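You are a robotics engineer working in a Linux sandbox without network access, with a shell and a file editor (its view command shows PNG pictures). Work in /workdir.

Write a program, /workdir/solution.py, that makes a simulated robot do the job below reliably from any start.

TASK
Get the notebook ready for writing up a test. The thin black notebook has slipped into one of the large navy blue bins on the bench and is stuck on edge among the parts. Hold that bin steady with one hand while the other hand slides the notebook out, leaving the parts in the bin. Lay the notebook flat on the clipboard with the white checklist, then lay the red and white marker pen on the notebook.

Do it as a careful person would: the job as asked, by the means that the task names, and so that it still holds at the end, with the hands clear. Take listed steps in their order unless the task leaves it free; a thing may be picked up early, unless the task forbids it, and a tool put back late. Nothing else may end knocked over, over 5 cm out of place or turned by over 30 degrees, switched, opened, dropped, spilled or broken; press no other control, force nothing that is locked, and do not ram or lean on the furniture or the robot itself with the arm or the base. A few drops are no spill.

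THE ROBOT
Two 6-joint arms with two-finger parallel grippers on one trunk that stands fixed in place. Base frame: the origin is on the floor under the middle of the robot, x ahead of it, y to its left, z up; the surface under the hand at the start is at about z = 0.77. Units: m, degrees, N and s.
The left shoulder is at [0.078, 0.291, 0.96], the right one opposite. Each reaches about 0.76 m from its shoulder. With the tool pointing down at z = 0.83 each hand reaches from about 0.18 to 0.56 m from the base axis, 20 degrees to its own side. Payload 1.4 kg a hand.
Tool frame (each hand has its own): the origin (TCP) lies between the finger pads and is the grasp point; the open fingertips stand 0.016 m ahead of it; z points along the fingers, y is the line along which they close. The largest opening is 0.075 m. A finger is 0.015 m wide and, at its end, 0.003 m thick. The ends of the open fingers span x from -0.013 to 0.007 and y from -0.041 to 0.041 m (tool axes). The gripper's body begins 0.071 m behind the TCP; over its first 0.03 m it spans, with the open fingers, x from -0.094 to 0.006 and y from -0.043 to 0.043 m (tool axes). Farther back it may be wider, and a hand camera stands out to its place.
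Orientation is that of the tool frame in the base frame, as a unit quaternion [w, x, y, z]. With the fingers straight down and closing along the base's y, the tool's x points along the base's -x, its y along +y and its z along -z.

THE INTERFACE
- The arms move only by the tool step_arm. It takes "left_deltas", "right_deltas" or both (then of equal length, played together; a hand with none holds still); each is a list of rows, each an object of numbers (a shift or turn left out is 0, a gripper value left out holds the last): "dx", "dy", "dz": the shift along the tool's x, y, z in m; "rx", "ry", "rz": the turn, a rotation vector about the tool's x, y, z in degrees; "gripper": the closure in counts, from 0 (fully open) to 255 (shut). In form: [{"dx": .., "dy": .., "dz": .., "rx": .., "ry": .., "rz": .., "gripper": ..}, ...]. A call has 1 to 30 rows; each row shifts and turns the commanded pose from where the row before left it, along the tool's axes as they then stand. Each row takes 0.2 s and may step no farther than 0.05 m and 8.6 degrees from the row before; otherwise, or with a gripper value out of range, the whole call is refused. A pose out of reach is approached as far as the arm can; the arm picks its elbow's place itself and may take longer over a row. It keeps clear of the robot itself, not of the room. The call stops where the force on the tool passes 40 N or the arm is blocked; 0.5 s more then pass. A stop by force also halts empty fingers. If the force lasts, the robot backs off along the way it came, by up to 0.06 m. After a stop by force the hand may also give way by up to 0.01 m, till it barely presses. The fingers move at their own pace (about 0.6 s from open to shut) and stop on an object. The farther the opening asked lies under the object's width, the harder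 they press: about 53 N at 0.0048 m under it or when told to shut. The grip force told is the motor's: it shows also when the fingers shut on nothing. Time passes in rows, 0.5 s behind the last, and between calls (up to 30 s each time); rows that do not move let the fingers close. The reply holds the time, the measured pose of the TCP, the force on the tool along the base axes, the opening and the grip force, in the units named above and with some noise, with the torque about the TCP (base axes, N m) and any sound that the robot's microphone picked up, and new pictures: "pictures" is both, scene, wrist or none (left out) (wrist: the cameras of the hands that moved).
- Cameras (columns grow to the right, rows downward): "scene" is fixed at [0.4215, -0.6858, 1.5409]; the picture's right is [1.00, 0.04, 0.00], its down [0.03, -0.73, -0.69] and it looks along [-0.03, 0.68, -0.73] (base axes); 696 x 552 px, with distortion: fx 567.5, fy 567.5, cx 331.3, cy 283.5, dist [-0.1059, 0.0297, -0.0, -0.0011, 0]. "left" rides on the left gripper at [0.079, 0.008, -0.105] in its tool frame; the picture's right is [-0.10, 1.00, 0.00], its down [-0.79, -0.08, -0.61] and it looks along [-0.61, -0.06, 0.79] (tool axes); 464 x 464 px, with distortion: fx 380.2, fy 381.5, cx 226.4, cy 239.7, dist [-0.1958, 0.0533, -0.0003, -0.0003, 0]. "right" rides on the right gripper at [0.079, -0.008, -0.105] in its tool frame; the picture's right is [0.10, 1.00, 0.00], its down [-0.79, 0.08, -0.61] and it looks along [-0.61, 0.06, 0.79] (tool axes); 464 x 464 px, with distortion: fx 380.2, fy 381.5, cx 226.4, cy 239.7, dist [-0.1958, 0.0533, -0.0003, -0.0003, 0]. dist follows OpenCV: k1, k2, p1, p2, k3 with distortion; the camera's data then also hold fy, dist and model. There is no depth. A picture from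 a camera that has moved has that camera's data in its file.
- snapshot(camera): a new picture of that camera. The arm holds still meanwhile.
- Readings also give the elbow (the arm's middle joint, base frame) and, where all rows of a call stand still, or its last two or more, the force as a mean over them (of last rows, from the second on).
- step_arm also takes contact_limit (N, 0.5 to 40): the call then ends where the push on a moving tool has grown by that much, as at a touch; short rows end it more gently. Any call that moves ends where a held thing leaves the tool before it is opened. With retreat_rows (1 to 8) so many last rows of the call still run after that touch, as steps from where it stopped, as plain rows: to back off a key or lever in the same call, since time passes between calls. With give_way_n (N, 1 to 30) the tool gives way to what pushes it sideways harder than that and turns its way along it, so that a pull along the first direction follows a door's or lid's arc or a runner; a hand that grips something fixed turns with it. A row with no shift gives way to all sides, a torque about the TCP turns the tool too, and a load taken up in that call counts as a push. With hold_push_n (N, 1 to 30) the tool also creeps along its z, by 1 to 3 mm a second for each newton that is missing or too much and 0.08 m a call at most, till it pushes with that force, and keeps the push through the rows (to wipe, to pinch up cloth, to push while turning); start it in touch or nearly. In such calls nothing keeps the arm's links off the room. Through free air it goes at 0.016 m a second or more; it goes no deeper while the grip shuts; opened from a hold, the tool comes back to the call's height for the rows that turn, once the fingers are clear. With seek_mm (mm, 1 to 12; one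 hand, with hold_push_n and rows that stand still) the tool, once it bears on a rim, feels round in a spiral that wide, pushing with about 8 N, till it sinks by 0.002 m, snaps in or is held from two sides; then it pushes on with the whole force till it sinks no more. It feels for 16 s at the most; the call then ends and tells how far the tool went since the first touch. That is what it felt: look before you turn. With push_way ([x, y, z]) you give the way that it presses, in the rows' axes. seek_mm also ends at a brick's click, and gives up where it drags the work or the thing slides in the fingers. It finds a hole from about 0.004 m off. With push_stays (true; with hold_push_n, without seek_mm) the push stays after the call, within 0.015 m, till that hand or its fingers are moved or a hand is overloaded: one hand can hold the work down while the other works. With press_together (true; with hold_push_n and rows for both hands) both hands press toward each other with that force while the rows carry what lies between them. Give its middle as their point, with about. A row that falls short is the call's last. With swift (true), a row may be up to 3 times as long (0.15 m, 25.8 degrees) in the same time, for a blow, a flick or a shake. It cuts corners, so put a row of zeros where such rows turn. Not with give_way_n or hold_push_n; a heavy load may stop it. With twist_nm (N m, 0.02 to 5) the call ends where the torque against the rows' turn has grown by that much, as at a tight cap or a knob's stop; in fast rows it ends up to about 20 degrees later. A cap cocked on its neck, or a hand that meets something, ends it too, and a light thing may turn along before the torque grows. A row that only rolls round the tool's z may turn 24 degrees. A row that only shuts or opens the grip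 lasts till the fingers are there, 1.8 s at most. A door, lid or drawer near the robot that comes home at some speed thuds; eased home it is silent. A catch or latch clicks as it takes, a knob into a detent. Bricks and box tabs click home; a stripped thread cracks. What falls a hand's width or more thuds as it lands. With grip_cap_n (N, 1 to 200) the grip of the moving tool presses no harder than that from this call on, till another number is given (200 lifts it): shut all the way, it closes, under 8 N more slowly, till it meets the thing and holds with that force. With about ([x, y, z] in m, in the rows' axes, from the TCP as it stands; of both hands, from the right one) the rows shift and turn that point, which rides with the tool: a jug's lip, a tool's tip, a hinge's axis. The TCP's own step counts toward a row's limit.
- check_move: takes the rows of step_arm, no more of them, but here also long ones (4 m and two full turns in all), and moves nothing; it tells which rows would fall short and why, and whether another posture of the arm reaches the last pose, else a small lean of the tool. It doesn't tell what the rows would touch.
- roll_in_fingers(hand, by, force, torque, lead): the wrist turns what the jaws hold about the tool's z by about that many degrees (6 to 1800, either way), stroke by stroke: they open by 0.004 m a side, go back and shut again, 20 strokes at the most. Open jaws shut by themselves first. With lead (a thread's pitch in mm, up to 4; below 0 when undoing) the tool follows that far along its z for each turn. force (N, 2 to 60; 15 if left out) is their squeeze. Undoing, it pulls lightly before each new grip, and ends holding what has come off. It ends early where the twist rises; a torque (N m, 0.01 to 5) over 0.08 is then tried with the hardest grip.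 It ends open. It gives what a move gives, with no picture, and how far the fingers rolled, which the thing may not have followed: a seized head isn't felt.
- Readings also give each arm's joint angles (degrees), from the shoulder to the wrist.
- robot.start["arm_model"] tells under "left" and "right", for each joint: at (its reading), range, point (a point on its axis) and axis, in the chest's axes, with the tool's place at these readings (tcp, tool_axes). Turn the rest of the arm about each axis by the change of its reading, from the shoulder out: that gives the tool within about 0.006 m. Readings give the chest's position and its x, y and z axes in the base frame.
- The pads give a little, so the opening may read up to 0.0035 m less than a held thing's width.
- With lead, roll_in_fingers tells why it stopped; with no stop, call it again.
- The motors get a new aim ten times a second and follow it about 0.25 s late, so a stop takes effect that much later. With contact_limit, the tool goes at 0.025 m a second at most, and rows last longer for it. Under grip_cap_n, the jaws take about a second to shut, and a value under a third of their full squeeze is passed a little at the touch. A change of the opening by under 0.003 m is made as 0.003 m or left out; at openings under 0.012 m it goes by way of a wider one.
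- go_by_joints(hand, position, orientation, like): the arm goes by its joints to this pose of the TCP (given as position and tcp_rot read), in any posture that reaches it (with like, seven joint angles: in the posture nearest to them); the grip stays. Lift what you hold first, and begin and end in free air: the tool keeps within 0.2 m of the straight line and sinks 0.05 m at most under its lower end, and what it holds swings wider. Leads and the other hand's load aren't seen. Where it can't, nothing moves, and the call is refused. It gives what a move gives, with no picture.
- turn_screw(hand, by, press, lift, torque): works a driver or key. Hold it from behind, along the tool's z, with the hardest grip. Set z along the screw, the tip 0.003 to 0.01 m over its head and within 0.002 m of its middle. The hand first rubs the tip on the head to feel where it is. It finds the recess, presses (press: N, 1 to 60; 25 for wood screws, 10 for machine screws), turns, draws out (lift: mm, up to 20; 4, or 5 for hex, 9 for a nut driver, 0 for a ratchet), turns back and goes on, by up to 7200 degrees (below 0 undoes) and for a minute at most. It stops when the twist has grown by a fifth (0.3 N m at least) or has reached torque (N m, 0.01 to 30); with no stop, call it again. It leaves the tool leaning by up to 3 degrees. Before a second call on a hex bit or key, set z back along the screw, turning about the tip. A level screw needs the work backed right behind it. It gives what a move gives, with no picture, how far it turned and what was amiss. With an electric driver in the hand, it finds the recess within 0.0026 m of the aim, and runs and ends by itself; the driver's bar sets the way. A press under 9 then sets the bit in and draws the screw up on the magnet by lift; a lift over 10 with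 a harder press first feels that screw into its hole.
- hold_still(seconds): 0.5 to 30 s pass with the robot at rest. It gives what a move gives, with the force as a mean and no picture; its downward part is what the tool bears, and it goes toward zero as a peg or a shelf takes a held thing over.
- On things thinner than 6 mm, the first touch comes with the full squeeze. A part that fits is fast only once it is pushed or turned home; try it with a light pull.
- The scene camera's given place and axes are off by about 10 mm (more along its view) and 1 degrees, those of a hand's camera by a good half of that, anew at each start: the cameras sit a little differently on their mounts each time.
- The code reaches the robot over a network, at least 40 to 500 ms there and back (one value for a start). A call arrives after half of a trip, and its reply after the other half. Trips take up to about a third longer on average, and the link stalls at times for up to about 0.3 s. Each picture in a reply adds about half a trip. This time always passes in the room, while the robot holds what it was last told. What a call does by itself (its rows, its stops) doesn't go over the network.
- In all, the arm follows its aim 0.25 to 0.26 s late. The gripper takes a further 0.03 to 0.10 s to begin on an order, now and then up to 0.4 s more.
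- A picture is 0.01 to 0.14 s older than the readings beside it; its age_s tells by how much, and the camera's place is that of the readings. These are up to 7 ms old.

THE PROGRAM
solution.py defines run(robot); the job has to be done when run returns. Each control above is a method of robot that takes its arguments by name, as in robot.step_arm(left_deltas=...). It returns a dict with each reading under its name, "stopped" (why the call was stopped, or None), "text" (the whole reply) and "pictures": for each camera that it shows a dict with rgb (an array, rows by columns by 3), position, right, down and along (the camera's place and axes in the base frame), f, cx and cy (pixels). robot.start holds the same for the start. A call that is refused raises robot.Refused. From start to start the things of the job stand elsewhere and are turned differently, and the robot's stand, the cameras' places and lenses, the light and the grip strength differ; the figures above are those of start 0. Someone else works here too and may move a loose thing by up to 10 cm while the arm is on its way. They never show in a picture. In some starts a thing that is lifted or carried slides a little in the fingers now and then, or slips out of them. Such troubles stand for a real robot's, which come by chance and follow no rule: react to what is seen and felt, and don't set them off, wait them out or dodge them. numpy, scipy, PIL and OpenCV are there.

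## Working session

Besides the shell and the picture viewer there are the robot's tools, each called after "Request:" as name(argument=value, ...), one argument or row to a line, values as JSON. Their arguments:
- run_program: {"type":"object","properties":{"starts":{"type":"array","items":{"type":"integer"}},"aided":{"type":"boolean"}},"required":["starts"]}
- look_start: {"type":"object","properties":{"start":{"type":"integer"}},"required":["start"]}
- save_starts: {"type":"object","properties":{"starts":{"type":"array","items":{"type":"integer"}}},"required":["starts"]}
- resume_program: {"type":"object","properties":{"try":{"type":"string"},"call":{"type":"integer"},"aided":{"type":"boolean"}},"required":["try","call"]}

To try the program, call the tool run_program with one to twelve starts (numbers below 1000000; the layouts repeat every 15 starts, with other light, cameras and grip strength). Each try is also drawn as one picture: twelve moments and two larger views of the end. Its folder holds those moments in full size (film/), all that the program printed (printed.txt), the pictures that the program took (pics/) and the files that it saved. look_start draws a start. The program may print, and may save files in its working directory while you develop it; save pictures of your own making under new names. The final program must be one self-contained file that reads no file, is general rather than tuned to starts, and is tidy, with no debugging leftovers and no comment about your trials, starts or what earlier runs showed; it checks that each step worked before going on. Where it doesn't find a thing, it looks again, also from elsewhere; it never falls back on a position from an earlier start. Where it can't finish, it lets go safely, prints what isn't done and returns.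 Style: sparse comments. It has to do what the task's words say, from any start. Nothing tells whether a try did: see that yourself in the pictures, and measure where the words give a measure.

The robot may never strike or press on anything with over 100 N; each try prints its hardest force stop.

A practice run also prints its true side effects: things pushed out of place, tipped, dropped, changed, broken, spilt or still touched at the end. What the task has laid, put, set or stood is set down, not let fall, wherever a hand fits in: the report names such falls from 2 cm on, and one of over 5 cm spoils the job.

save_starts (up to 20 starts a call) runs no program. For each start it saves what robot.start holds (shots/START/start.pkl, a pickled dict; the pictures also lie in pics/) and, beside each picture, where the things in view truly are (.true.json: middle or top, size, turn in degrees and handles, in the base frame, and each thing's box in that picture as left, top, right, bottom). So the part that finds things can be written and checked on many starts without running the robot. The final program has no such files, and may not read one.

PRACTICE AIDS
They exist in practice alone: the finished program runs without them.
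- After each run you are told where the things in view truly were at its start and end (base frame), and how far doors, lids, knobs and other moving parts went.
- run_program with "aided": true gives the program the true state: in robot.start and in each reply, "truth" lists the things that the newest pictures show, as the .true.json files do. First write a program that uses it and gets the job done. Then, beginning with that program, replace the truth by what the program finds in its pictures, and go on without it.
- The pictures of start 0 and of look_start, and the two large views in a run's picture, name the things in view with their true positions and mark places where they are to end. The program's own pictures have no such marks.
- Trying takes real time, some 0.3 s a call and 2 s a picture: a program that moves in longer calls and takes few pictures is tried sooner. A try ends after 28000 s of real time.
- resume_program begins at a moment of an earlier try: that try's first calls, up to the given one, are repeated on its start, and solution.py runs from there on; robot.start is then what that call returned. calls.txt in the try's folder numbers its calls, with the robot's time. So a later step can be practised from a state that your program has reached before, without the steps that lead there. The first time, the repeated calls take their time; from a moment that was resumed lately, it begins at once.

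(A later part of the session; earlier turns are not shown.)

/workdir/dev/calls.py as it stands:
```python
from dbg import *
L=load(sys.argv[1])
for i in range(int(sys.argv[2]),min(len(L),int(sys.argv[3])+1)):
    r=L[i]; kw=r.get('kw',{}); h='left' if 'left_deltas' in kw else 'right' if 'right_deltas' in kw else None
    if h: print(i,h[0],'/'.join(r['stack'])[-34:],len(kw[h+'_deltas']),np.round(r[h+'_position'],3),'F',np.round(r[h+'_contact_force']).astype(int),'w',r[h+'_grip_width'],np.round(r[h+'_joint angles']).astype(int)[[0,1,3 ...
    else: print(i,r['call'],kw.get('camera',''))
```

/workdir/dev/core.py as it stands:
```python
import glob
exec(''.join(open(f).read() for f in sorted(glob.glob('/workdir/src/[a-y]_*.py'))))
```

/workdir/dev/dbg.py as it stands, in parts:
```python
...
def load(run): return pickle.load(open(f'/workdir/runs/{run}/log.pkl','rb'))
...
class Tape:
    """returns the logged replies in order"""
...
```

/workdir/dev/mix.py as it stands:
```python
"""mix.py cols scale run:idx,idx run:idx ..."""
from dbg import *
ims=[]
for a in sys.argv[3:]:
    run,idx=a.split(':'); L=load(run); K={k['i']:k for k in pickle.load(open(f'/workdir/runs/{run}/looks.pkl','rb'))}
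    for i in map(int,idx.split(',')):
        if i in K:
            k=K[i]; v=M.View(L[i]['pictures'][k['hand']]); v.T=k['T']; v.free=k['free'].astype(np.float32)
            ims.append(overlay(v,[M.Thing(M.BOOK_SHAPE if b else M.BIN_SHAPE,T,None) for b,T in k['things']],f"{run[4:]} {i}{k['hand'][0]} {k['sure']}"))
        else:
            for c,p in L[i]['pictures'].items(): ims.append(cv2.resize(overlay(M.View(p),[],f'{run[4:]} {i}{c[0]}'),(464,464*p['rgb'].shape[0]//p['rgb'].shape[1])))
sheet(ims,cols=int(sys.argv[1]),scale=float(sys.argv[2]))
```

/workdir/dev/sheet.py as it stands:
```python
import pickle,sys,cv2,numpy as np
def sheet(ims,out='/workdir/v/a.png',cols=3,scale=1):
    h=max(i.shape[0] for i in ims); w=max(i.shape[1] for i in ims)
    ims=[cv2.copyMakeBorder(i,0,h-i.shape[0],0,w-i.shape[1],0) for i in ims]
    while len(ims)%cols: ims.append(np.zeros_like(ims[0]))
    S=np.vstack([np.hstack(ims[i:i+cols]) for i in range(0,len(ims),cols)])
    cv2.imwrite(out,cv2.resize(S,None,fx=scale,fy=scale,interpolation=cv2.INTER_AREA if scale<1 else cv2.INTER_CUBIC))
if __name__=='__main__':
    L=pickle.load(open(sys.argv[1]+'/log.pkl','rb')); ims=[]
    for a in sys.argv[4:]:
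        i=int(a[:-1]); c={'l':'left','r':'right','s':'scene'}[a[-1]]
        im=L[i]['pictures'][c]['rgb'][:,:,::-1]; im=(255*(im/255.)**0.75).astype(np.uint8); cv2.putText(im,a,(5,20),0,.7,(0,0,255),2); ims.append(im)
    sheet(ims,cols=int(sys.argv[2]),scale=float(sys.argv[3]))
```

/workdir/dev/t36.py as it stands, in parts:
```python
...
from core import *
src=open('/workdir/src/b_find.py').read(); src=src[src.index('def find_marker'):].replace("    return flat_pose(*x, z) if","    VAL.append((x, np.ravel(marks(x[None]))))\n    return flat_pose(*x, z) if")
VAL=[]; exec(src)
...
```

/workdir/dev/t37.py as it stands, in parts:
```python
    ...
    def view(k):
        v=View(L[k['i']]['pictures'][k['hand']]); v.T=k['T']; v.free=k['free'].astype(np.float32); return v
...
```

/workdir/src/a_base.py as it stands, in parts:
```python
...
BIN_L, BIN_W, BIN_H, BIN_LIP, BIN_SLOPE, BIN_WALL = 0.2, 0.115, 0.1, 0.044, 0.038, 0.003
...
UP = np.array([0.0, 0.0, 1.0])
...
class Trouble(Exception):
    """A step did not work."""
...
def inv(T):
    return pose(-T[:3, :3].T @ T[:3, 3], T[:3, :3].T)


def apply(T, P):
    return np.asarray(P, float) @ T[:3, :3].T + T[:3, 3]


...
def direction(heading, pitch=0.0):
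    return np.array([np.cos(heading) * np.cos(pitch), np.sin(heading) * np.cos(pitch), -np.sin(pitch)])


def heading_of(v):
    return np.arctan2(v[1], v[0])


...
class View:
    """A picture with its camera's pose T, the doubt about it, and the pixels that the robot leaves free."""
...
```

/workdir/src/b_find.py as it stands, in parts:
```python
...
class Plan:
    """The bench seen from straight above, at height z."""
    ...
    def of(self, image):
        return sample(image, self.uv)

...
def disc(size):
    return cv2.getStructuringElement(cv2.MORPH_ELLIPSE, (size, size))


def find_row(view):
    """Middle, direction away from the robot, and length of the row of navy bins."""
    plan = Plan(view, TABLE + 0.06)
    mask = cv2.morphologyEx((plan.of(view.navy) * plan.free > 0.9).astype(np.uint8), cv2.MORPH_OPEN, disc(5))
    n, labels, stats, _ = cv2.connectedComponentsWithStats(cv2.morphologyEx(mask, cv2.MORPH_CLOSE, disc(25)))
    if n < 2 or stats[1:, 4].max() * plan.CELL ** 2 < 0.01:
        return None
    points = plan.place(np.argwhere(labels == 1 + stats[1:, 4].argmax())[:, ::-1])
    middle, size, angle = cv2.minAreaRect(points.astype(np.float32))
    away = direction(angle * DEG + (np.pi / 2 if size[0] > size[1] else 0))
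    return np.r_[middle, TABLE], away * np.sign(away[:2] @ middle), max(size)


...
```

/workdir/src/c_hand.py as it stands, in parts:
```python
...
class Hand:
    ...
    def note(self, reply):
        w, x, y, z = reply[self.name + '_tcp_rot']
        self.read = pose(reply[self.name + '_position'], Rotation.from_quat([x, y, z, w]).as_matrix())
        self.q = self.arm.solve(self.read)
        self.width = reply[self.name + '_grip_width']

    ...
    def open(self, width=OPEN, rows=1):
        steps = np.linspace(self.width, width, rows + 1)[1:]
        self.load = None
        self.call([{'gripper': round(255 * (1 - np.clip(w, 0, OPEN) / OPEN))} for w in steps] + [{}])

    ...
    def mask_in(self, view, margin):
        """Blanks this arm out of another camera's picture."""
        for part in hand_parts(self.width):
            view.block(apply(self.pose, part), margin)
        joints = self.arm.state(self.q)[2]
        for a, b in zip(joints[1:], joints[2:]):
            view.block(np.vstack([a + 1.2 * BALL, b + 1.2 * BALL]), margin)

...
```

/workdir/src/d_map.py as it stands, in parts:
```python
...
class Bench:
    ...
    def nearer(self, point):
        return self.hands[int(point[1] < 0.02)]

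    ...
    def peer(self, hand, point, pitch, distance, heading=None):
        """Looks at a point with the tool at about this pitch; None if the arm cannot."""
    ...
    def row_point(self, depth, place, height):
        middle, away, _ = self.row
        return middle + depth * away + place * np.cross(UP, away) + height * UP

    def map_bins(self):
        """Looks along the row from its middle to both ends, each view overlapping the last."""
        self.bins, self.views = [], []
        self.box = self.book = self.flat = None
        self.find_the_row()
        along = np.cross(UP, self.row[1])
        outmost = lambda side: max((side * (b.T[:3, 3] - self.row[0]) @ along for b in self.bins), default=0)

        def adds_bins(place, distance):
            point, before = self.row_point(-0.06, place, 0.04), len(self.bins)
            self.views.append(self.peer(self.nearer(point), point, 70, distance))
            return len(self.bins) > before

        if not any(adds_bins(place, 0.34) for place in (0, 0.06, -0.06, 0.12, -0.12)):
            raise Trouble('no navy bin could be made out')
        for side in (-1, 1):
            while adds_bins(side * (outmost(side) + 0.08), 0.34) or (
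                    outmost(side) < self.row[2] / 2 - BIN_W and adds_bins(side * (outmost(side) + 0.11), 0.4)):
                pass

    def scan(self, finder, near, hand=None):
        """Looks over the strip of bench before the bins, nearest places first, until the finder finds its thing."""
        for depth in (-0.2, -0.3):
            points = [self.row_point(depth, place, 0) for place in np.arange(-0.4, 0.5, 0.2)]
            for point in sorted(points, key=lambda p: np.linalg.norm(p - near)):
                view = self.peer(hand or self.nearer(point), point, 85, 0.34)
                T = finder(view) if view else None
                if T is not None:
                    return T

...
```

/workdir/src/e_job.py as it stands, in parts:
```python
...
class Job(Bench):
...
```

Request:
run_program(
  starts=[50,51,52,53,54,55,56,57,58,59,60,61],
)

```text
start 50: the program ran to its end; ended at 124 s after 82 calls; force stops 0; side effects: log book doesn't lie flat; picture: runs/018_start50/film.png
truly, at the start (base frame, m): large navy bin middle [0.714, 0.065, 0.82], turned -116.0 degrees; notebook middle [0.687, 0.088, 0.836], turned -98.0 degrees; clipboard middle [0.355, -0.168, 0.779], turned -26.0 degrees; marker pen middle [0.508, 0.286, 0.779], turned 112.0 degrees; small motor middle [0.502, -0.233, 0.811], turned -116.0 degrees; nylon bush middle [0.56, -0.111, 0.811], turned -116.0 degrees; small solenoid middle [0.595, -0.038, 0.811], turned -116.0 degrees; small solenoid middle [0.552, -0.255, 0.811], turned -116.0 degrees; small solenoid middle [0.433, -0.377, 0.811], turned -116.0 degrees; small motor middle [0.6, -0.155, 0.811], turned -116.0 degrees; small motor middle [0.654, 0.084, 0.811], turned -116.0 degrees; large navy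 bin middle [0.552, -0.273, 0.82], turned -116.0 degrees; large navy bin middle [0.606, -0.161, 0.82], turned -116.0 degrees; nylon bush middle [0.645, -0.062, 0.811], turned -116.0 degrees; nylon bush middle [0.489, -0.387, 0.811], turned -116.0 degrees
truly, at the end (base frame, m): large navy bin middle [0.714, 0.065, 0.82], turned -116.0 degrees; notebook middle [0.687, 0.088, 0.836], turned -98.0 degrees; clipboard middle [0.355, -0.168, 0.779], turned -26.0 degrees; marker pen middle [0.508, 0.286, 0.779], turned 112.0 degrees; wooden strip middle [0.23, -0.48, 0.775], turned -116.0 degrees; small solenoid middle [0.433, -0.377, 0.811], turned -116.0 degrees; nylon bush middle [0.489, -0.387, 0.811], turned -116.0 degrees; large navy bin middle [0.498, -0.386, 0.82], turned -116.0 degrees; small motor middle [0.537, -0.415, 0.811], turned -116.0 degrees; small motor middle [0.502, -0.233, 0.811], turned -116.0 degrees; small sky blue bin middle [0.634, -0.496, 1.074], turned -116.0 degrees; small solenoid middle [0.552, -0.255, 0.811], turned -116.0 degrees; large navy bin middle [0.552, -0.273, 0.82], turned -116.0 degrees; nylon bush middle [0.598, -0.287, 0.811], turned -116.0 degrees
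Trouble: no navy bin could be made out
Trouble: no navy bin could be made out
Trouble: no navy bin could be made out
Trouble: no navy bin could be made out
Trouble: no navy bin could be made out
Not done: take the notebook out of the bin; lay the notebook on the clipboard; lay the marker on the notebook
calls 83 time 123.9

start 51: the program ran to its end; ended at 373 s after 206 calls; force stops 0; side effects: none; picture: runs/018_start51/film.png
truly, at the start (base frame, m): large navy bin middle [0.714, 0.065, 0.82], turned -116.0 degrees; notebook middle [0.687, 0.088, 0.836], turned -98.0 degrees; clipboard middle [0.355, -0.168, 0.779], turned -26.0 degrees; marker pen middle [0.485, 0.184, 0.779], turned 90.0 degrees; small motor middle [0.502, -0.233, 0.811], turned -116.0 degrees; nylon bush middle [0.56, -0.111, 0.811], turned -116.0 degrees; small solenoid middle [0.595, -0.038, 0.811], turned -116.0 degrees; small solenoid middle [0.552, -0.255, 0.811], turned -116.0 degrees; small solenoid middle [0.433, -0.377, 0.811], turned -116.0 degrees; small motor middle [0.6, -0.155, 0.811], turned -116.0 degrees; large navy bin middle [0.552, -0.273, 0.82], turned -116.0 degrees; large navy bin middle [0.606, -0.161, 0.82], turned -116.0 degrees; small motor middle [0.654, 0.084, 0.811], turned -116.0 degrees; nylon bush middle [0.645, -0.062, 0.811], turned -116.0 degrees
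truly, at the end (base frame, m): large navy bin middle [0.715, 0.066, 0.82], turned -116.0 degrees; notebook middle [0.357, -0.162, 0.78], turned -59.0 degrees; clipboard middle [0.355, -0.168, 0.779], turned -26.0 degrees; marker pen middle [0.36, -0.165, 0.796], turned -164.0 degrees; wooden strip middle [0.23, -0.48, 0.775], turned -116.0 degrees; small solenoid middle [0.433, -0.377, 0.811], turned -116.0 degrees; nylon bush middle [0.489, -0.387, 0.811], turned -116.0 degrees; large navy bin middle [0.498, -0.386, 0.82], turned -116.0 degrees; small motor middle [0.537, -0.415, 0.811], turned -116.0 degrees; small motor middle [0.502, -0.233, 0.811], turned -116.0 degrees; small solenoid middle [0.552, -0.255, 0.811], turned -116.0 degrees; large navy bin middle [0.552, -0.273, 0.82], turned -116.0 degrees; small sky blue bin middle [0.634, -0.496, 1.074], turned -116.0 degrees; nylon bush middle [0.598, -0.287, 0.811], turned -116.0 degrees
truly, parts that move: top workshop drawer slides from 0 (shut) to 400 (open) mm: 0 at the start, 0 to 0 on the way, 0 at the end
Trouble: the left hand is held up
Done.
calls 207 time 373.0

start 52: the program ran to its end; ended at 331 s after 192 calls; force stops 0; side effects: none; picture: runs/018_start52/film.png
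truly, at the start (base frame, m): large navy bin middle [0.714, 0.065, 0.82], turned -116.0 degrees; notebook middle [0.687, 0.088, 0.836], turned -98.0 degrees; clipboard middle [0.355, -0.168, 0.779], turned -26.0 degrees; marker pen middle [0.463, 0.183, 0.779], turned -108.0 degrees; small motor middle [0.502, -0.233, 0.811], turned -116.0 degrees; nylon bush middle [0.56, -0.111, 0.811], turned -116.0 degrees; small solenoid middle [0.433, -0.377, 0.811], turned -116.0 degrees; small solenoid middle [0.552, -0.255, 0.811], turned -116.0 degrees; small solenoid middle [0.595, -0.038, 0.811], turned -116.0 degrees; small motor middle [0.6, -0.155, 0.811], turned -116.0 degrees; large navy bin middle [0.552, -0.273, 0.82], turned -116.0 degrees; large navy bin middle [0.606, -0.161, 0.82], turned -116.0 degrees; nylon bush middle [0.489, -0.387, 0.811], turned -116.0 degrees; nylon bush middle [0.645, -0.062, 0.811], turned -116.0 degrees; large navy bin middle [0.498, -0.386, 0.82], turned -116.0 degrees; nylon bush middle [0.598, -0.287, 0.811], turned -116.0 degrees
truly, at the end (base frame, m): large navy bin middle [0.715, 0.064, 0.82], turned -115.0 degrees; notebook middle [0.355, -0.164, 0.78], turned -60.0 degrees; clipboard middle [0.355, -0.168, 0.779], turned -26.0 degrees; marker pen middle [0.362, -0.167, 0.796], turned 15.0 degrees; wooden strip middle [0.23, -0.48, 0.775], turned -116.0 degrees; small solenoid middle [0.433, -0.377, 0.811], turned -116.0 degrees; nylon bush middle [0.489, -0.387, 0.811], turned -116.0 degrees; large navy bin middle [0.498, -0.386, 0.82], turned -116.0 degrees; small motor middle [0.537, -0.415, 0.811], turned -116.0 degrees; small motor middle [0.502, -0.233, 0.811], turned -116.0 degrees; small solenoid middle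 [0.552, -0.255, 0.811], turned -116.0 degrees; large navy bin middle [0.552, -0.273, 0.82], turned -116.0 degrees; small sky blue bin middle [0.634, -0.496, 1.074], turned -116.0 degrees; nylon bush middle [0.598, -0.287, 0.811], turned -116.0 degrees
truly, parts that move: top workshop drawer slides from 0 (shut) to 400 (open) mm: 0 at the start, 0 to 0 on the way, 0 at the end
Trouble: the left hand does not hold its load
Done.
calls 193 time 330.6

start 53: the program ran to its end; ended at 279 s after 170 calls; force stops 0; side effects: none; picture: runs/018_start53/film.png
truly, at the start (base frame, m): large navy bin middle [0.714, 0.065, 0.82], turned -116.0 degrees; notebook middle [0.687, 0.088, 0.836], turned -98.0 degrees; clipboard middle [0.355, -0.168, 0.779], turned -26.0 degrees; marker pen middle [0.403, 0.056, 0.779], turned 5.0 degrees; small motor middle [0.502, -0.233, 0.811], turned -116.0 degrees; nylon bush middle [0.56, -0.111, 0.811], turned -116.0 degrees; small solenoid middle [0.433, -0.377, 0.811], turned -116.0 degrees; small solenoid middle [0.552, -0.255, 0.811], turned -116.0 degrees; small solenoid middle [0.595, -0.038, 0.811], turned -116.0 degrees; small motor middle [0.6, -0.155, 0.811], turned -116.0 degrees; large navy bin middle [0.552, -0.273, 0.82], turned -116.0 degrees; large navy bin middle [0.606, -0.161, 0.82], turned -116.0 degrees; nylon bush middle [0.489, -0.387, 0.811], turned -116.0 degrees; nylon bush middle [0.645, -0.062, 0.811], turned -116.0 degrees
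truly, at the end (base frame, m): large navy bin middle [0.714, 0.065, 0.82], turned -116.0 degrees; notebook middle [0.359, -0.161, 0.78], turned -61.0 degrees; clipboard middle [0.355, -0.168, 0.779], turned -26.0 degrees; marker pen middle [0.363, -0.163, 0.796], turned 29.0 degrees; wooden strip middle [0.23, -0.48, 0.775], turned -116.0 degrees; small solenoid middle [0.433, -0.377, 0.811], turned -116.0 degrees; nylon bush middle [0.489, -0.387, 0.811], turned -116.0 degrees; large navy bin middle [0.498, -0.386, 0.82], turned -116.0 degrees; small motor middle [0.537, -0.415, 0.811], turned -116.0 degrees; small motor middle [0.502, -0.233, 0.811], turned -116.0 degrees; small solenoid middle [0.552, -0.255, 0.811], turned -116.0 degrees; large navy bin middle [0.552, -0.273, 0.82], turned -116.0 degrees; small sky blue bin middle [0.634, -0.496, 1.074], turned -116.0 degrees; nylon bush middle [0.598, -0.287, 0.811], turned -116.0 degrees
truly, parts that move: top workshop drawer slides from 0 (shut) to 400 (open) mm: 0 at the start, 0 to 0 on the way, 0 at the end
Done.
calls 171 time 279.4

start 54: the program ran to its end; ended at 280 s after 151 calls; force stops 0; side effects: none; picture: runs/018_start54/film.png
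truly, at the start (base frame, m): large navy bin middle [0.714, 0.065, 0.82], turned -116.0 degrees; notebook middle [0.687, 0.088, 0.836], turned -98.0 degrees; clipboard middle [0.355, -0.168, 0.779], turned -26.0 degrees; marker pen middle [0.512, 0.152, 0.779], turned -74.0 degrees; small motor middle [0.502, -0.233, 0.811], turned -116.0 degrees; nylon bush middle [0.56, -0.111, 0.811], turned -116.0 degrees; small solenoid middle [0.433, -0.377, 0.811], turned -116.0 degrees; small solenoid middle [0.552, -0.255, 0.811], turned -116.0 degrees; large navy bin middle [0.552, -0.273, 0.82], turned -116.0 degrees; small motor middle [0.6, -0.155, 0.811], turned -116.0 degrees; small solenoid middle [0.595, -0.038, 0.811], turned -116.0 degrees; nylon bush middle [0.489, -0.387, 0.811], turned -116.0 degrees; large navy bin middle [0.606, -0.161, 0.82], turned -116.0 degrees; large navy bin middle [0.498, -0.386, 0.82], turned -116.0 degrees; small motor middle [0.654, 0.084, 0.811], turned -116.0 degrees; wooden strip middle [0.23, -0.48, 0.775], turned -116.0 degrees
truly, at the end (base frame, m): large navy bin middle [0.715, 0.064, 0.82], turned -116.0 degrees; notebook middle [0.357, -0.162, 0.78], turned -76.0 degrees; clipboard middle [0.355, -0.168, 0.779], turned -26.0 degrees; marker pen middle [0.354, -0.16, 0.796], turned -166.0 degrees; wooden strip middle [0.23, -0.48, 0.775], turned -116.0 degrees; small solenoid middle [0.433, -0.377, 0.811], turned -116.0 degrees; nylon bush middle [0.489, -0.387, 0.811], turned -116.0 degrees; large navy bin middle [0.498, -0.386, 0.82], turned -116.0 degrees; small motor middle [0.537, -0.415, 0.811], turned -116.0 degrees; small motor middle [0.502, -0.233, 0.811], turned -116.0 degrees; small solenoid middle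 [0.552, -0.255, 0.811], turned -116.0 degrees; large navy bin middle [0.552, -0.273, 0.82], turned -116.0 degrees; small sky blue bin middle [0.634, -0.496, 1.074], turned -116.0 degrees; nylon bush middle [0.598, -0.287, 0.811], turned -116.0 degrees
truly, parts that move: top workshop drawer slides from 0 (shut) to 400 (open) mm: 0 at the start, 0 to 0 on the way, 0 at the end
Done.
calls 152 time 280.0

start 55: the program ran to its end; ended at 321 s after 168 calls; force stops 0; side effects: none; picture: runs/018_start55/film.png
truly, at the start (base frame, m): large navy bin middle [0.714, 0.065, 0.82], turned -116.0 degrees; notebook middle [0.687, 0.088, 0.836], turned -98.0 degrees; clipboard middle [0.355, -0.168, 0.779], turned -26.0 degrees; marker pen middle [0.497, 0.198, 0.779], turned -87.0 degrees; small motor middle [0.502, -0.233, 0.811], turned -116.0 degrees; nylon bush middle [0.56, -0.111, 0.811], turned -116.0 degrees; small solenoid middle [0.595, -0.038, 0.811], turned -116.0 degrees; small solenoid middle [0.552, -0.255, 0.811], turned -116.0 degrees; small solenoid middle [0.433, -0.377, 0.811], turned -116.0 degrees; small motor middle [0.6, -0.155, 0.811], turned -116.0 degrees; large navy bin middle [0.552, -0.273, 0.82], turned -116.0 degrees; large navy bin middle [0.606, -0.161, 0.82], turned -116.0 degrees; small motor middle [0.654, 0.084, 0.811], turned -116.0 degrees; nylon bush middle [0.645, -0.062, 0.811], turned -116.0 degrees
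truly, at the end (base frame, m): large navy bin middle [0.715, 0.065, 0.82], turned -116.0 degrees; notebook middle [0.357, -0.159, 0.78], turned -55.0 degrees; clipboard middle [0.355, -0.168, 0.779], turned -26.0 degrees; marker pen middle [0.36, -0.163, 0.796], turned -145.0 degrees; wooden strip middle [0.23, -0.48, 0.775], turned -116.0 degrees; small solenoid middle [0.433, -0.377, 0.811], turned -116.0 degrees; nylon bush middle [0.489, -0.387, 0.811], turned -116.0 degrees; large navy bin middle [0.498, -0.386, 0.82], turned -116.0 degrees; small motor middle [0.537, -0.415, 0.811], turned -116.0 degrees; small motor middle [0.502, -0.233, 0.811], turned -116.0 degrees; small sky blue bin middle [0.634, -0.496, 1.074], turned -116.0 degrees; large navy bin middle [0.552, -0.273, 0.82], turned -116.0 degrees; small solenoid middle [0.552, -0.255, 0.811], turned -116.0 degrees; nylon bush middle [0.598, -0.287, 0.811], turned -116.0 degrees
truly, parts that move: top workshop drawer slides from 0 (shut) to 400 (open) mm: 0 at the start, 0 to 0 on the way, 0 at the end
Done.
calls 169 time 321.1

start 56: the program ran to its end; ended at 289 s after 160 calls; force stops 0; side effects: none; picture: runs/018_start56/film.png
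truly, at the start (base frame, m): large navy bin middle [0.714, 0.065, 0.82], turned -116.0 degrees; notebook middle [0.687, 0.088, 0.836], turned -98.0 degrees; clipboard middle [0.355, -0.168, 0.779], turned -26.0 degrees; marker pen middle [0.436, 0.143, 0.779], turned 89.0 degrees; small motor middle [0.502, -0.233, 0.811], turned -116.0 degrees; nylon bush middle [0.56, -0.111, 0.811], turned -116.0 degrees; small solenoid middle [0.433, -0.377, 0.811], turned -116.0 degrees; small solenoid middle [0.552, -0.255, 0.811], turned -116.0 degrees; small solenoid middle [0.595, -0.038, 0.811], turned -116.0 degrees; small motor middle [0.6, -0.155, 0.811], turned -116.0 degrees; large navy bin middle [0.552, -0.273, 0.82], turned -116.0 degrees; nylon bush middle [0.489, -0.387, 0.811], turned -116.0 degrees; large navy bin middle [0.606, -0.161, 0.82], turned -116.0 degrees; small motor middle [0.654, 0.084, 0.811], turned -116.0 degrees; large navy bin middle [0.498, -0.386, 0.82], turned -116.0 degrees; nylon bush middle [0.598, -0.287, 0.811], turned -116.0 degrees
truly, at the end (base frame, m): large navy bin middle [0.714, 0.064, 0.82], turned -116.0 degrees; notebook middle [0.363, -0.163, 0.78], turned -68.0 degrees; clipboard middle [0.355, -0.168, 0.779], turned -26.0 degrees; marker pen middle [0.363, -0.166, 0.796], turned -173.0 degrees; wooden strip middle [0.23, -0.48, 0.775], turned -116.0 degrees; small solenoid middle [0.433, -0.377, 0.811], turned -116.0 degrees; nylon bush middle [0.489, -0.387, 0.811], turned -116.0 degrees; large navy bin middle [0.498, -0.386, 0.82], turned -116.0 degrees; small motor middle [0.537, -0.415, 0.811], turned -116.0 degrees; small motor middle [0.502, -0.233, 0.811], turned -116.0 degrees; small solenoid middle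 [0.552, -0.255, 0.811], turned -116.0 degrees; large navy bin middle [0.552, -0.273, 0.82], turned -116.0 degrees; small sky blue bin middle [0.634, -0.496, 1.074], turned -116.0 degrees; nylon bush middle [0.598, -0.287, 0.811], turned -116.0 degrees
truly, parts that move: top workshop drawer slides from 0 (shut) to 400 (open) mm: 0 at the start, 0 to 0 on the way, 0 at the end
Done.
calls 161 time 289.1

start 57: the program ran to its end; ended at 375 s after 203 calls; force stops 0; side effects: none; picture: runs/018_start57/film.png
truly, at the start (base frame, m): large navy bin middle [0.714, 0.065, 0.82], turned -116.0 degrees; notebook middle [0.687, 0.088, 0.836], turned -98.0 degrees; clipboard middle [0.355, -0.168, 0.779], turned -26.0 degrees; marker pen middle [0.516, 0.08, 0.779], turned 6.0 degrees; small motor middle [0.502, -0.233, 0.811], turned -116.0 degrees; nylon bush middle [0.56, -0.111, 0.811], turned -116.0 degrees; small solenoid middle [0.595, -0.038, 0.811], turned -116.0 degrees; small solenoid middle [0.552, -0.255, 0.811], turned -116.0 degrees; small motor middle [0.6, -0.155, 0.811], turned -116.0 degrees; small motor middle [0.654, 0.084, 0.811], turned -116.0 degrees; small solenoid middle [0.433, -0.377, 0.811], turned -116.0 degrees; large navy bin middle [0.552, -0.273, 0.82], turned -116.0 degrees; large navy bin middle [0.606, -0.161, 0.82], turned -116.0 degrees; nylon bush middle [0.645, -0.062, 0.811], turned -116.0 degrees
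truly, at the end (base frame, m): large navy bin middle [0.715, 0.065, 0.82], turned -115.0 degrees; notebook middle [0.355, -0.168, 0.78], turned -61.0 degrees; clipboard middle [0.355, -0.168, 0.779], turned -26.0 degrees; marker pen middle [0.357, -0.167, 0.796], turned -151.0 degrees; wooden strip middle [0.23, -0.48, 0.775], turned -116.0 degrees; small solenoid middle [0.433, -0.377, 0.811], turned -116.0 degrees; nylon bush middle [0.489, -0.387, 0.811], turned -116.0 degrees; large navy bin middle [0.498, -0.386, 0.82], turned -116.0 degrees; small motor middle [0.537, -0.415, 0.811], turned -116.0 degrees; small motor middle [0.502, -0.233, 0.811], turned -116.0 degrees; small sky blue bin middle [0.634, -0.496, 1.074], turned -116.0 degrees; small solenoid middle [0.552, -0.255, 0.811], turned -116.0 degrees; large navy bin middle [0.552, -0.273, 0.82], turned -116.0 degrees; nylon bush middle [0.598, -0.287, 0.811], turned -116.0 degrees
truly, parts that move: top workshop drawer slides from 0 (shut) to 400 (open) mm: 0 at the start, 0 to 0 on the way, 0 at the end
Trouble: the left hand does not hold its load
Done.
calls 204 time 375.2

start 58: the program ran to its end; ended at 316 s after 159 calls; force stops 0; side effects: none; picture: runs/018_start58/film.png
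truly, at the start (base frame, m): large navy bin middle [0.714, 0.065, 0.82], turned -116.0 degrees; notebook middle [0.687, 0.088, 0.836], turned -98.0 degrees; clipboard middle [0.355, -0.168, 0.779], turned -26.0 degrees; marker pen middle [0.426, 0.098, 0.779], turned 28.0 degrees; small motor middle [0.502, -0.233, 0.811], turned -116.0 degrees; nylon bush middle [0.56, -0.111, 0.811], turned -116.0 degrees; small solenoid middle [0.433, -0.377, 0.811], turned -116.0 degrees; small solenoid middle [0.552, -0.255, 0.811], turned -116.0 degrees; small solenoid middle [0.595, -0.038, 0.811], turned -116.0 degrees; small motor middle [0.6, -0.155, 0.811], turned -116.0 degrees; large navy bin middle [0.552, -0.273, 0.82], turned -116.0 degrees; nylon bush middle [0.489, -0.387, 0.811], turned -116.0 degrees; large navy bin middle [0.606, -0.161, 0.82], turned -116.0 degrees; large navy bin middle [0.498, -0.386, 0.82], turned -116.0 degrees; small motor middle [0.654, 0.084, 0.811], turned -116.0 degrees; nylon bush middle [0.598, -0.287, 0.811], turned -116.0 degrees
truly, at the end (base frame, m): large navy bin middle [0.715, 0.064, 0.82], turned -116.0 degrees; notebook middle [0.362, -0.162, 0.78], turned -67.0 degrees; clipboard middle [0.355, -0.168, 0.779], turned -26.0 degrees; marker pen middle [0.363, -0.166, 0.796], turned 23.0 degrees; wooden strip middle [0.23, -0.48, 0.775], turned -116.0 degrees; small solenoid middle [0.433, -0.377, 0.811], turned -116.0 degrees; nylon bush middle [0.489, -0.387, 0.811], turned -116.0 degrees; large navy bin middle [0.498, -0.386, 0.82], turned -116.0 degrees; small motor middle [0.537, -0.415, 0.811], turned -116.0 degrees; small motor middle [0.502, -0.233, 0.811], turned -116.0 degrees; small solenoid middle [0.552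, -0.255, 0.811], turned -116.0 degrees; large navy bin middle [0.552, -0.273, 0.82], turned -116.0 degrees; small sky blue bin middle [0.634, -0.496, 1.074], turned -116.0 degrees; nylon bush middle [0.598, -0.287, 0.811], turned -116.0 degrees
truly, parts that move: top workshop drawer slides from 0 (shut) to 400 (open) mm: 0 at the start, 0 to 0 on the way, 0 at the end
Done.
calls 160 time 315.6

start 59: the program ran to its end; ended at 605 s after 320 calls; force stops 0; side effects: none; picture: runs/018_start59/film.png
truly, at the start (base frame, m): large navy bin middle [0.714, 0.065, 0.82], turned -116.0 degrees; notebook middle [0.687, 0.088, 0.836], turned -98.0 degrees; clipboard middle [0.355, -0.168, 0.779], turned -26.0 degrees; marker pen middle [0.442, 0.056, 0.779], turned -174.0 degrees; small motor middle [0.502, -0.233, 0.811], turned -116.0 degrees; nylon bush middle [0.56, -0.111, 0.811], turned -116.0 degrees; small solenoid middle [0.433, -0.377, 0.811], turned -116.0 degrees; small solenoid middle [0.552, -0.255, 0.811], turned -116.0 degrees; small solenoid middle [0.595, -0.038, 0.811], turned -116.0 degrees; small motor middle [0.6, -0.155, 0.811], turned -116.0 degrees; large navy bin middle [0.552, -0.273, 0.82], turned -116.0 degrees; large navy bin middle [0.606, -0.161, 0.82], turned -116.0 degrees; nylon bush middle [0.489, -0.387, 0.811], turned -116.0 degrees; small motor middle [0.654, 0.084, 0.811], turned -116.0 degrees; large navy bin middle [0.498, -0.386, 0.82], turned -116.0 degrees
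truly, at the end (base frame, m): large navy bin middle [0.715, 0.065, 0.82], turned -116.0 degrees; notebook middle [0.339, -0.138, 0.78], turned -40.0 degrees; clipboard middle [0.355, -0.168, 0.779], turned -26.0 degrees; marker pen middle [0.331, -0.15, 0.796], turned -129.0 degrees; wooden strip middle [0.23, -0.48, 0.775], turned -116.0 degrees; small solenoid middle [0.433, -0.377, 0.811], turned -116.0 degrees; nylon bush middle [0.489, -0.387, 0.811], turned -116.0 degrees; large navy bin middle [0.498, -0.386, 0.82], turned -116.0 degrees; small motor middle [0.537, -0.415, 0.811], turned -116.0 degrees; small motor middle [0.502, -0.233, 0.811], turned -116.0 degrees; large navy bin middle [0.552, -0.273, 0.82], turned -116.0 degrees; small solenoid middle [0.552, -0.255, 0.811], turned -116.0 degrees; nylon bush middle [0.598, -0.287, 0.811], turned -116.0 degrees
truly, parts that move: top workshop drawer slides from 0 (shut) to 400 (open) mm: 0 at the start, 0 to 0 on the way, 0 at the end
Trouble: the clipboard was not found
# 196 take_marker/slide/follow []
Trouble: the right arm was stopped: stopped in row 1 (right hand): the held thing left the tool; the commanded pose is now the measured one
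Trouble: the clipboard was not found
Trouble: the clipboard was not found
Done.
calls 321 time 604.9

start 60: the program ran to its end; ended at 312 s after 181 calls; force stops 0; side effects: none; picture: runs/018_start60/film.png
truly, at the start (base frame, m): large navy bin middle [0.714, 0.065, 0.82], turned -116.0 degrees; notebook middle [0.687, 0.088, 0.836], turned -98.0 degrees; clipboard middle [0.355, -0.168, 0.779], turned -26.0 degrees; marker pen middle [0.458, 0.092, 0.779], turned 16.0 degrees; small motor middle [0.502, -0.233, 0.811], turned -116.0 degrees; nylon bush middle [0.56, -0.111, 0.811], turned -116.0 degrees; small solenoid middle [0.433, -0.377, 0.811], turned -116.0 degrees; small solenoid middle [0.552, -0.255, 0.811], turned -116.0 degrees; small solenoid middle [0.595, -0.038, 0.811], turned -116.0 degrees; small motor middle [0.6, -0.155, 0.811], turned -116.0 degrees; large navy bin middle [0.552, -0.273, 0.82], turned -116.0 degrees; nylon bush middle [0.489, -0.387, 0.811], turned -116.0 degrees; large navy bin middle [0.606, -0.161, 0.82], turned -116.0 degrees; small motor middle [0.654, 0.084, 0.811], turned -116.0 degrees; large navy bin middle [0.498, -0.386, 0.82], turned -116.0 degrees; nylon bush middle [0.598, -0.287, 0.811], turned -116.0 degrees
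truly, at the end (base frame, m): large navy bin middle [0.715, 0.065, 0.82], turned -116.0 degrees; notebook middle [0.377, -0.175, 0.78], turned -76.0 degrees; clipboard middle [0.355, -0.168, 0.779], turned -26.0 degrees; marker pen middle [0.376, -0.175, 0.796], turned -166.0 degrees; wooden strip middle [0.23, -0.48, 0.775], turned -116.0 degrees; small solenoid middle [0.433, -0.377, 0.811], turned -116.0 degrees; nylon bush middle [0.489, -0.387, 0.811], turned -116.0 degrees; large navy bin middle [0.498, -0.386, 0.82], turned -116.0 degrees; small motor middle [0.537, -0.415, 0.811], turned -116.0 degrees; small motor middle [0.502, -0.233, 0.811], turned -116.0 degrees; small solenoid middle [0.552, -0.255, 0.811], turned -116.0 degrees; large navy bin middle [0.552, -0.273, 0.82], turned -116.0 degrees; small sky blue bin middle [0.634, -0.496, 1.074], turned -116.0 degrees; nylon bush middle [0.598, -0.287, 0.811], turned -116.0 degrees
truly, parts that move: top workshop drawer slides from 0 (shut) to 400 (open) mm: 0 at the start, 0 to 0 on the way, 0 at the end
Trouble: the clipboard has moved
Done.
calls 182 time 311.9

start 61: the program ran to its end; ended at 330 s after 185 calls; force stops 0; side effects: none; picture: runs/018_start61/film.png
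truly, at the start (base frame, m): large navy bin middle [0.714, 0.065, 0.82], turned -116.0 degrees; notebook middle [0.687, 0.088, 0.836], turned -98.0 degrees; clipboard middle [0.355, -0.168, 0.779], turned -26.0 degrees; marker pen middle [0.395, 0.065, 0.779], turned 178.0 degrees; small motor middle [0.502, -0.233, 0.811], turned -116.0 degrees; nylon bush middle [0.56, -0.111, 0.811], turned -116.0 degrees; small solenoid middle [0.433, -0.377, 0.811], turned -116.0 degrees; small solenoid middle [0.552, -0.255, 0.811], turned -116.0 degrees; small solenoid middle [0.595, -0.038, 0.811], turned -116.0 degrees; small motor middle [0.6, -0.155, 0.811], turned -116.0 degrees; large navy bin middle [0.552, -0.273, 0.82], turned -116.0 degrees; large navy bin middle [0.606, -0.161, 0.82], turned -116.0 degrees; nylon bush middle [0.489, -0.387, 0.811], turned -116.0 degrees; large navy bin middle [0.498, -0.386, 0.82], turned -116.0 degrees; nylon bush middle [0.598, -0.287, 0.811], turned -116.0 degrees; nylon bush middle [0.645, -0.062, 0.811], turned -116.0 degrees
truly, at the end (base frame, m): large navy bin middle [0.715, 0.064, 0.82], turned -115.0 degrees; notebook middle [0.355, -0.161, 0.78], turned -76.0 degrees; clipboard middle [0.355, -0.168, 0.779], turned -26.0 degrees; marker pen middle [0.353, -0.163, 0.796], turned -166.0 degrees; wooden strip middle [0.23, -0.48, 0.775], turned -116.0 degrees; small solenoid middle [0.433, -0.377, 0.811], turned -116.0 degrees; nylon bush middle [0.489, -0.387, 0.811], turned -116.0 degrees; large navy bin middle [0.498, -0.386, 0.82], turned -116.0 degrees; small motor middle [0.537, -0.415, 0.811], turned -116.0 degrees; small motor middle [0.502, -0.233, 0.811], turned -116.0 degrees; small solenoid middle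 [0.552, -0.255, 0.811], turned -116.0 degrees; large navy bin middle [0.552, -0.273, 0.82], turned -116.0 degrees; small sky blue bin middle [0.634, -0.496, 1.074], turned -116.0 degrees; nylon bush middle [0.598, -0.287, 0.811], turned -116.0 degrees
truly, parts that move: top workshop drawer slides from 0 (shut) to 400 (open) mm: 0 at the start, 0 to 0 on the way, 0 at the end
Done.
calls 186 time 329.8
```

```bash
cd /workdir/dev; python3 calls.py 018_start50 1 20; python3 - <<'E'
from dbg import *
L=load('018_start50'); print([i for i,r in enumerate(L) if r['call']=='snapshot'][:10])
E
python3 mix.py 3 0.9 018_start50:$(python3 -c "
from dbg import *
L=load('018_start50'); print(','.join([str(i) for i,r in enumerate(L) if r['call']=='snapshot'][:6]))")
```

```text
1 l d_the_row/scene/park/travel/follow 10 [0.251 0.409 1.013] F [3 0 2] w 0.0749 [-30 -15 109  71  90   0] 
2 r d_the_row/scene/park/travel/follow 12 [ 0.25  -0.411  1.012] F [ 3 -1  3] w 0.0749 [-30 -15 110  70  91   0] 
3 snapshot scene
4 r _bins/adds_bins/peer/travel/follow 14 [ 0.505 -0.091  0.96 ] F [3 1 2] w 0.0749 [ 29  40  55  66 114  51] 
5 r p_bins/adds_bins/peer/look/picture 5 [ 0.505 -0.091  0.96 ] F [-1 -1  0] w 0.0749 [ 29  40  55  66 114  51] 
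6 snapshot right
7 r _bins/adds_bins/peer/travel/follow 3 [ 0.508 -0.034  0.941] F [-9 -9 -3] w 0.0749 [ 38  46  53  62 125  57] 
8 r p_bins/adds_bins/peer/look/picture 5 [ 0.508 -0.034  0.941] F [-5 -5 -2] w 0.0749 [ 38  46  53  62 125  57] 
9 snapshot right
10 r _bins/adds_bins/peer/travel/follow 5 [ 0.51  -0.168  0.991] F [ 0  0 -3] w 0.0749 [ 18  42  43  80 104  42] 
11 r p_bins/adds_bins/peer/look/picture 5 [ 0.51  -0.168  0.992] F [ 0  0 -2] w 0.0749 [ 18  42  43  80 104  42] 
12 snapshot right
13 r _bins/adds_bins/peer/travel/follow 2 [ 0.481 -0.214  0.995] F [-1  1 -1] w 0.0749 [ 13  29  64  70 102  36] 
14 r p_bins/adds_bins/peer/look/picture 5 [ 0.481 -0.215  0.995] F [3 1 0] w 0.0749 [ 13  29  64  70 102  36] 
15 snapshot right
16 l clear/withdraw/open 2 [0.251 0.409 1.013] F [2 0 2] w 0.0749 [-30 -15 109  71  90   0] 
17 r clear/withdraw/open 2 [ 0.481 -0.215  0.995] F [3 2 2] w 0.0749 [ 13  29  64  70 102  36] 
18 r clear/park/travel/follow 11 [ 0.256 -0.411  1.011] F [ 3 -2  2] w 0.0749 [-29 -15 110  69  90   1] 
19 snapshot scene
20 r _bins/adds_bins/peer/travel/follow 14 [ 0.501 -0.103  0.966] F [-10  -6  -4] w 0.0749 [ 28  40  54  69 113  50] 
[3, 6, 9, 12, 15, 19, 22, 25, 28, 31]
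```

View /workdir/v/a.png

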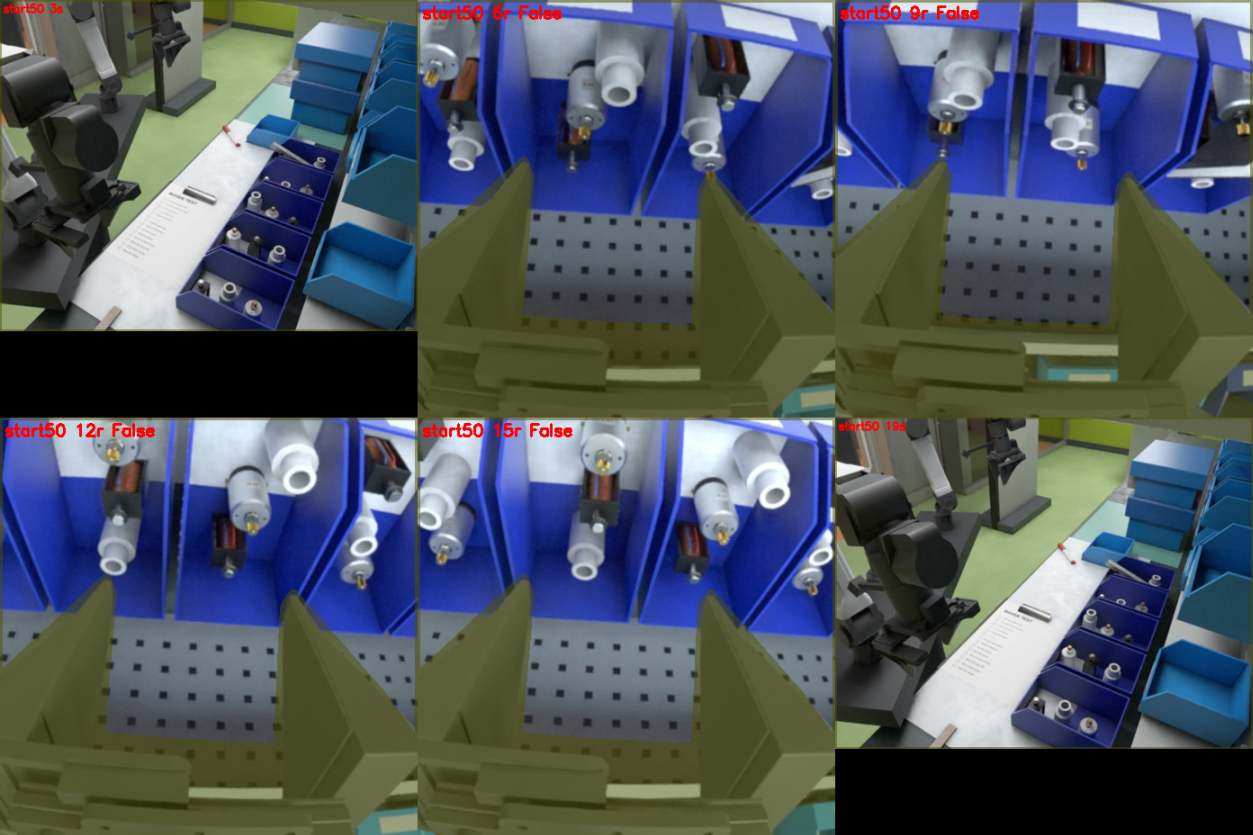

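```bash
cd /workdir/dev; cat > t44.py <<'E'
from dbg import *
import glob,os
ims=[]
for d in sorted(glob.glob('/workdir/runs/01[578]_*')):
    run=os.path.basename(d); L=load(run)
    i=next(i for i,r in enumerate(L) if r['call']=='snapshot')
    j=M.Job(Tape(L)); 
    for h in j.hands: h.note(L[i-1])
    v=M.View(L[i]['pictures']['scene'])
    for h in j.hands: h.mask_in(v,8)
    m,a,l=M.find_row(v); 
    c=np.array([.606,-.161,.77]); A=M.direction(-26*M.DEG)
    print(run,'depth',round((m-c)@A,3),'along',round((m-c)@np.cross(M.UP,A),3),'head',round(np.degrees(M.heading_of(a))+26,1),'len',round(l,3))
    if run=='018_start50':
        pl=M.Plan(v,M.TABLE+.06); cv2.imwrite('/workdir/v/a.png',np.hstack([pl.of(v.rgb)[:,:,::-1],np.dstack([255*(pl.of(v.navy)*pl.free)]*3)]))
E
python3 t44.py
```

```text
015_start15 depth 0.025 along -0.047 head 1.0 len 0.713
015_start17 depth 0.002 along 0.022 head 0.2 len 0.683
015_start19 depth 0.017 along -0.003 head -0.0 len 0.668
015_start21 depth 0.023 along 0.01 head -0.2 len 0.649
015_start22 depth 0.018 along 0.011 head 0.7 len 0.666
015_start23 depth 0.012 along -0.018 head 0.7 len 0.654
015_start24 depth 0.008 along -0.055 head 1.5 len 0.781
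015_start25 depth 0.041 along -0.037 head 1.0 len 0.762
015_start26 depth -0.037 along -0.0 head -0.6 len 0.684
015_start27 depth 0.016 along -0.017 head 0.3 len 0.731
015_start29 depth 0.009 along 0.013 head 0.7 len 0.677
015_start33 depth 0.011 along -0.037 head 1.0 len 0.617
017_start32 depth -0.006 along 0.008 head -0.6 len 0.676
017_start36 depth 0.014 along -0.053 head -0.0 len 0.801
017_start39 depth 0.01 along -0.045 head 0.5 len 0.727
017_start40 depth -0.006 along 0.023 head -0.6 len 0.688
017_start41 depth 0.005 along 0.004 head 0.9 len 0.698
017_start48 depth 0.001 along -0.056 head 1.0 len 0.778
018_start50 depth 0.09 along 0.007 head 0.3 len 0.687
018_start51 depth 0.023 along 0.064 head -0.1 len 0.75
018_start52 depth 0.004 along -0.037 head 0.3 len 0.715
018_start53 depth 0.01 along -0.026 head 0.5 len 0.647
018_start54 depth 0.026 along 0.005 head 0.5 len 0.702
018_start55 depth 0.016 along 0.051 head 0.3 len 0.723
018_start56 depth -0.0 along 0.026 head 0.3 len 0.691
018_start57 depth 0.02 along 0.012 head 0.0 len 0.651
018_start58 depth 0.005 along -0.02 head 1.0 len 0.716
018_start59 depth 0.002 along 0.015 head 1.0 len 0.686
018_start60 depth 0.026 along 0.024 head -0.0 len 0.722
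018_start61 depth 0.012 along -0.037 head -0.4 len 0.735[ WARN:0@2.198] global loadsave.cpp:1063 imwrite_ Unsupported depth image for selected encoder is fallbacked to CV_8U.
```

View /workdir/v/a.png

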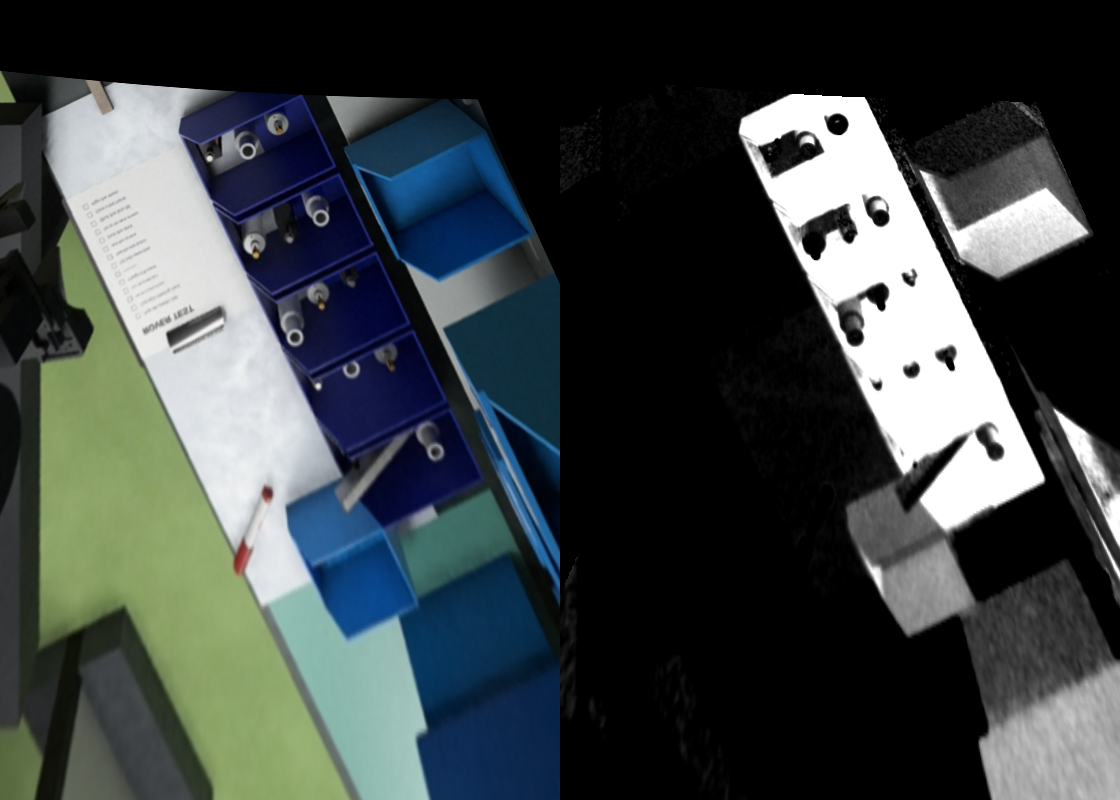

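```bash
cd /workdir; python3 - <<'E'
p='src/b_find.py'; s=open(p).read()
s=s.replace("""    mask = cv2.morphologyEx((plan.of(view.navy) * plan.free > 0.9).astype(np.uint8), cv2.MORPH_OPEN, disc(5))
""","""    blue = plan.of(view.blue) * plan.free
    mask = cv2.morphologyEx((blue > max(0.4, 0.72 * np.percentile(blue, 98))).astype(np.uint8), cv2.MORPH_OPEN, disc(5))
""")
open(p,'w').write(s)
p='src/d_map.py'; s=open(p).read()
old=s[s.index("        along = np.cross(UP, self.row[1])\n"):s.index("    def scan(")]
new='''
        def adds_bins(place, distance, depth=-0.06):
            point, before = self.row_point(depth, place, 0.04), len(self.bins)
            self.views.append(self.peer(self.nearer(point), point, 70, distance))
            return len(self.bins) > before

        if not any(adds_bins(place, 0.34, depth) for place in (0, 0.07, -0.07) for depth in (-0.06, -0.14, 0.01)):
            raise Trouble('no navy bin could be made out')
        first, (middle, _, length) = self.bins[0].T, self.row
        self.row = apply(first, apply(inv(first), middle) * [0, 1, 0]), first[:3, 0], length
        outmost = lambda side: max(side * (b.T[:3, 3] - middle) @ first[:3, 1] for b in self.bins)
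        for side in (-1, 1):
            while adds_bins(side * (outmost(side) + 0.08), 0.34) or (
                    outmost(side) < length / 2 - BIN_W and adds_bins(side * (outmost(side) + 0.11), 0.4)):
                pass

'''
s=s.replace(old,new); open(p,'w').write(s)
E
cd dev; sed -i "s/01\[578\]_\*/01[0-9]_*/; s/run=os.path.basename(d); L=load(run)/run=os.path.basename(d)\n    if not os.path.exists(d+'\/log.pkl'): continue\n    L=load(run)/" t44.py; python3 t44.py 2>&1 | awk '{print $1,$3,$5,$7,$9}' | paste - - - 
```

```text
010_start1 0.013 -0.021 0.0 0.691	010_start10 -0.008 0.025 0.9 0.693	010_start11 -0.002 -0.004 0.4 0.696
010_start13 0.01 0.057 0.6 0.697	010_start14 0.008 -0.056 0.6 0.785	010_start2 0.001 -0.033 0.9 0.69
010_start3 0.006 -0.022 0.4 0.676	010_start5 0.014 0.023 0.7 0.667	010_start7 0.01 -0.049 -0.2 0.767
010_start8 0.026 0.03 0.4 0.663	011_start1 0.013 -0.021 0.0 0.691	011_start3 0.006 -0.021 0.4 0.675
Traceback recent last):  	File line in  	i=next(i i,r enumerate(L) r['call']=='snapshot') 
File line in  	i=next(i i,r enumerate(L) r['call']=='snapshot') 	~^^^^^^^^    
KeyError:    		
```

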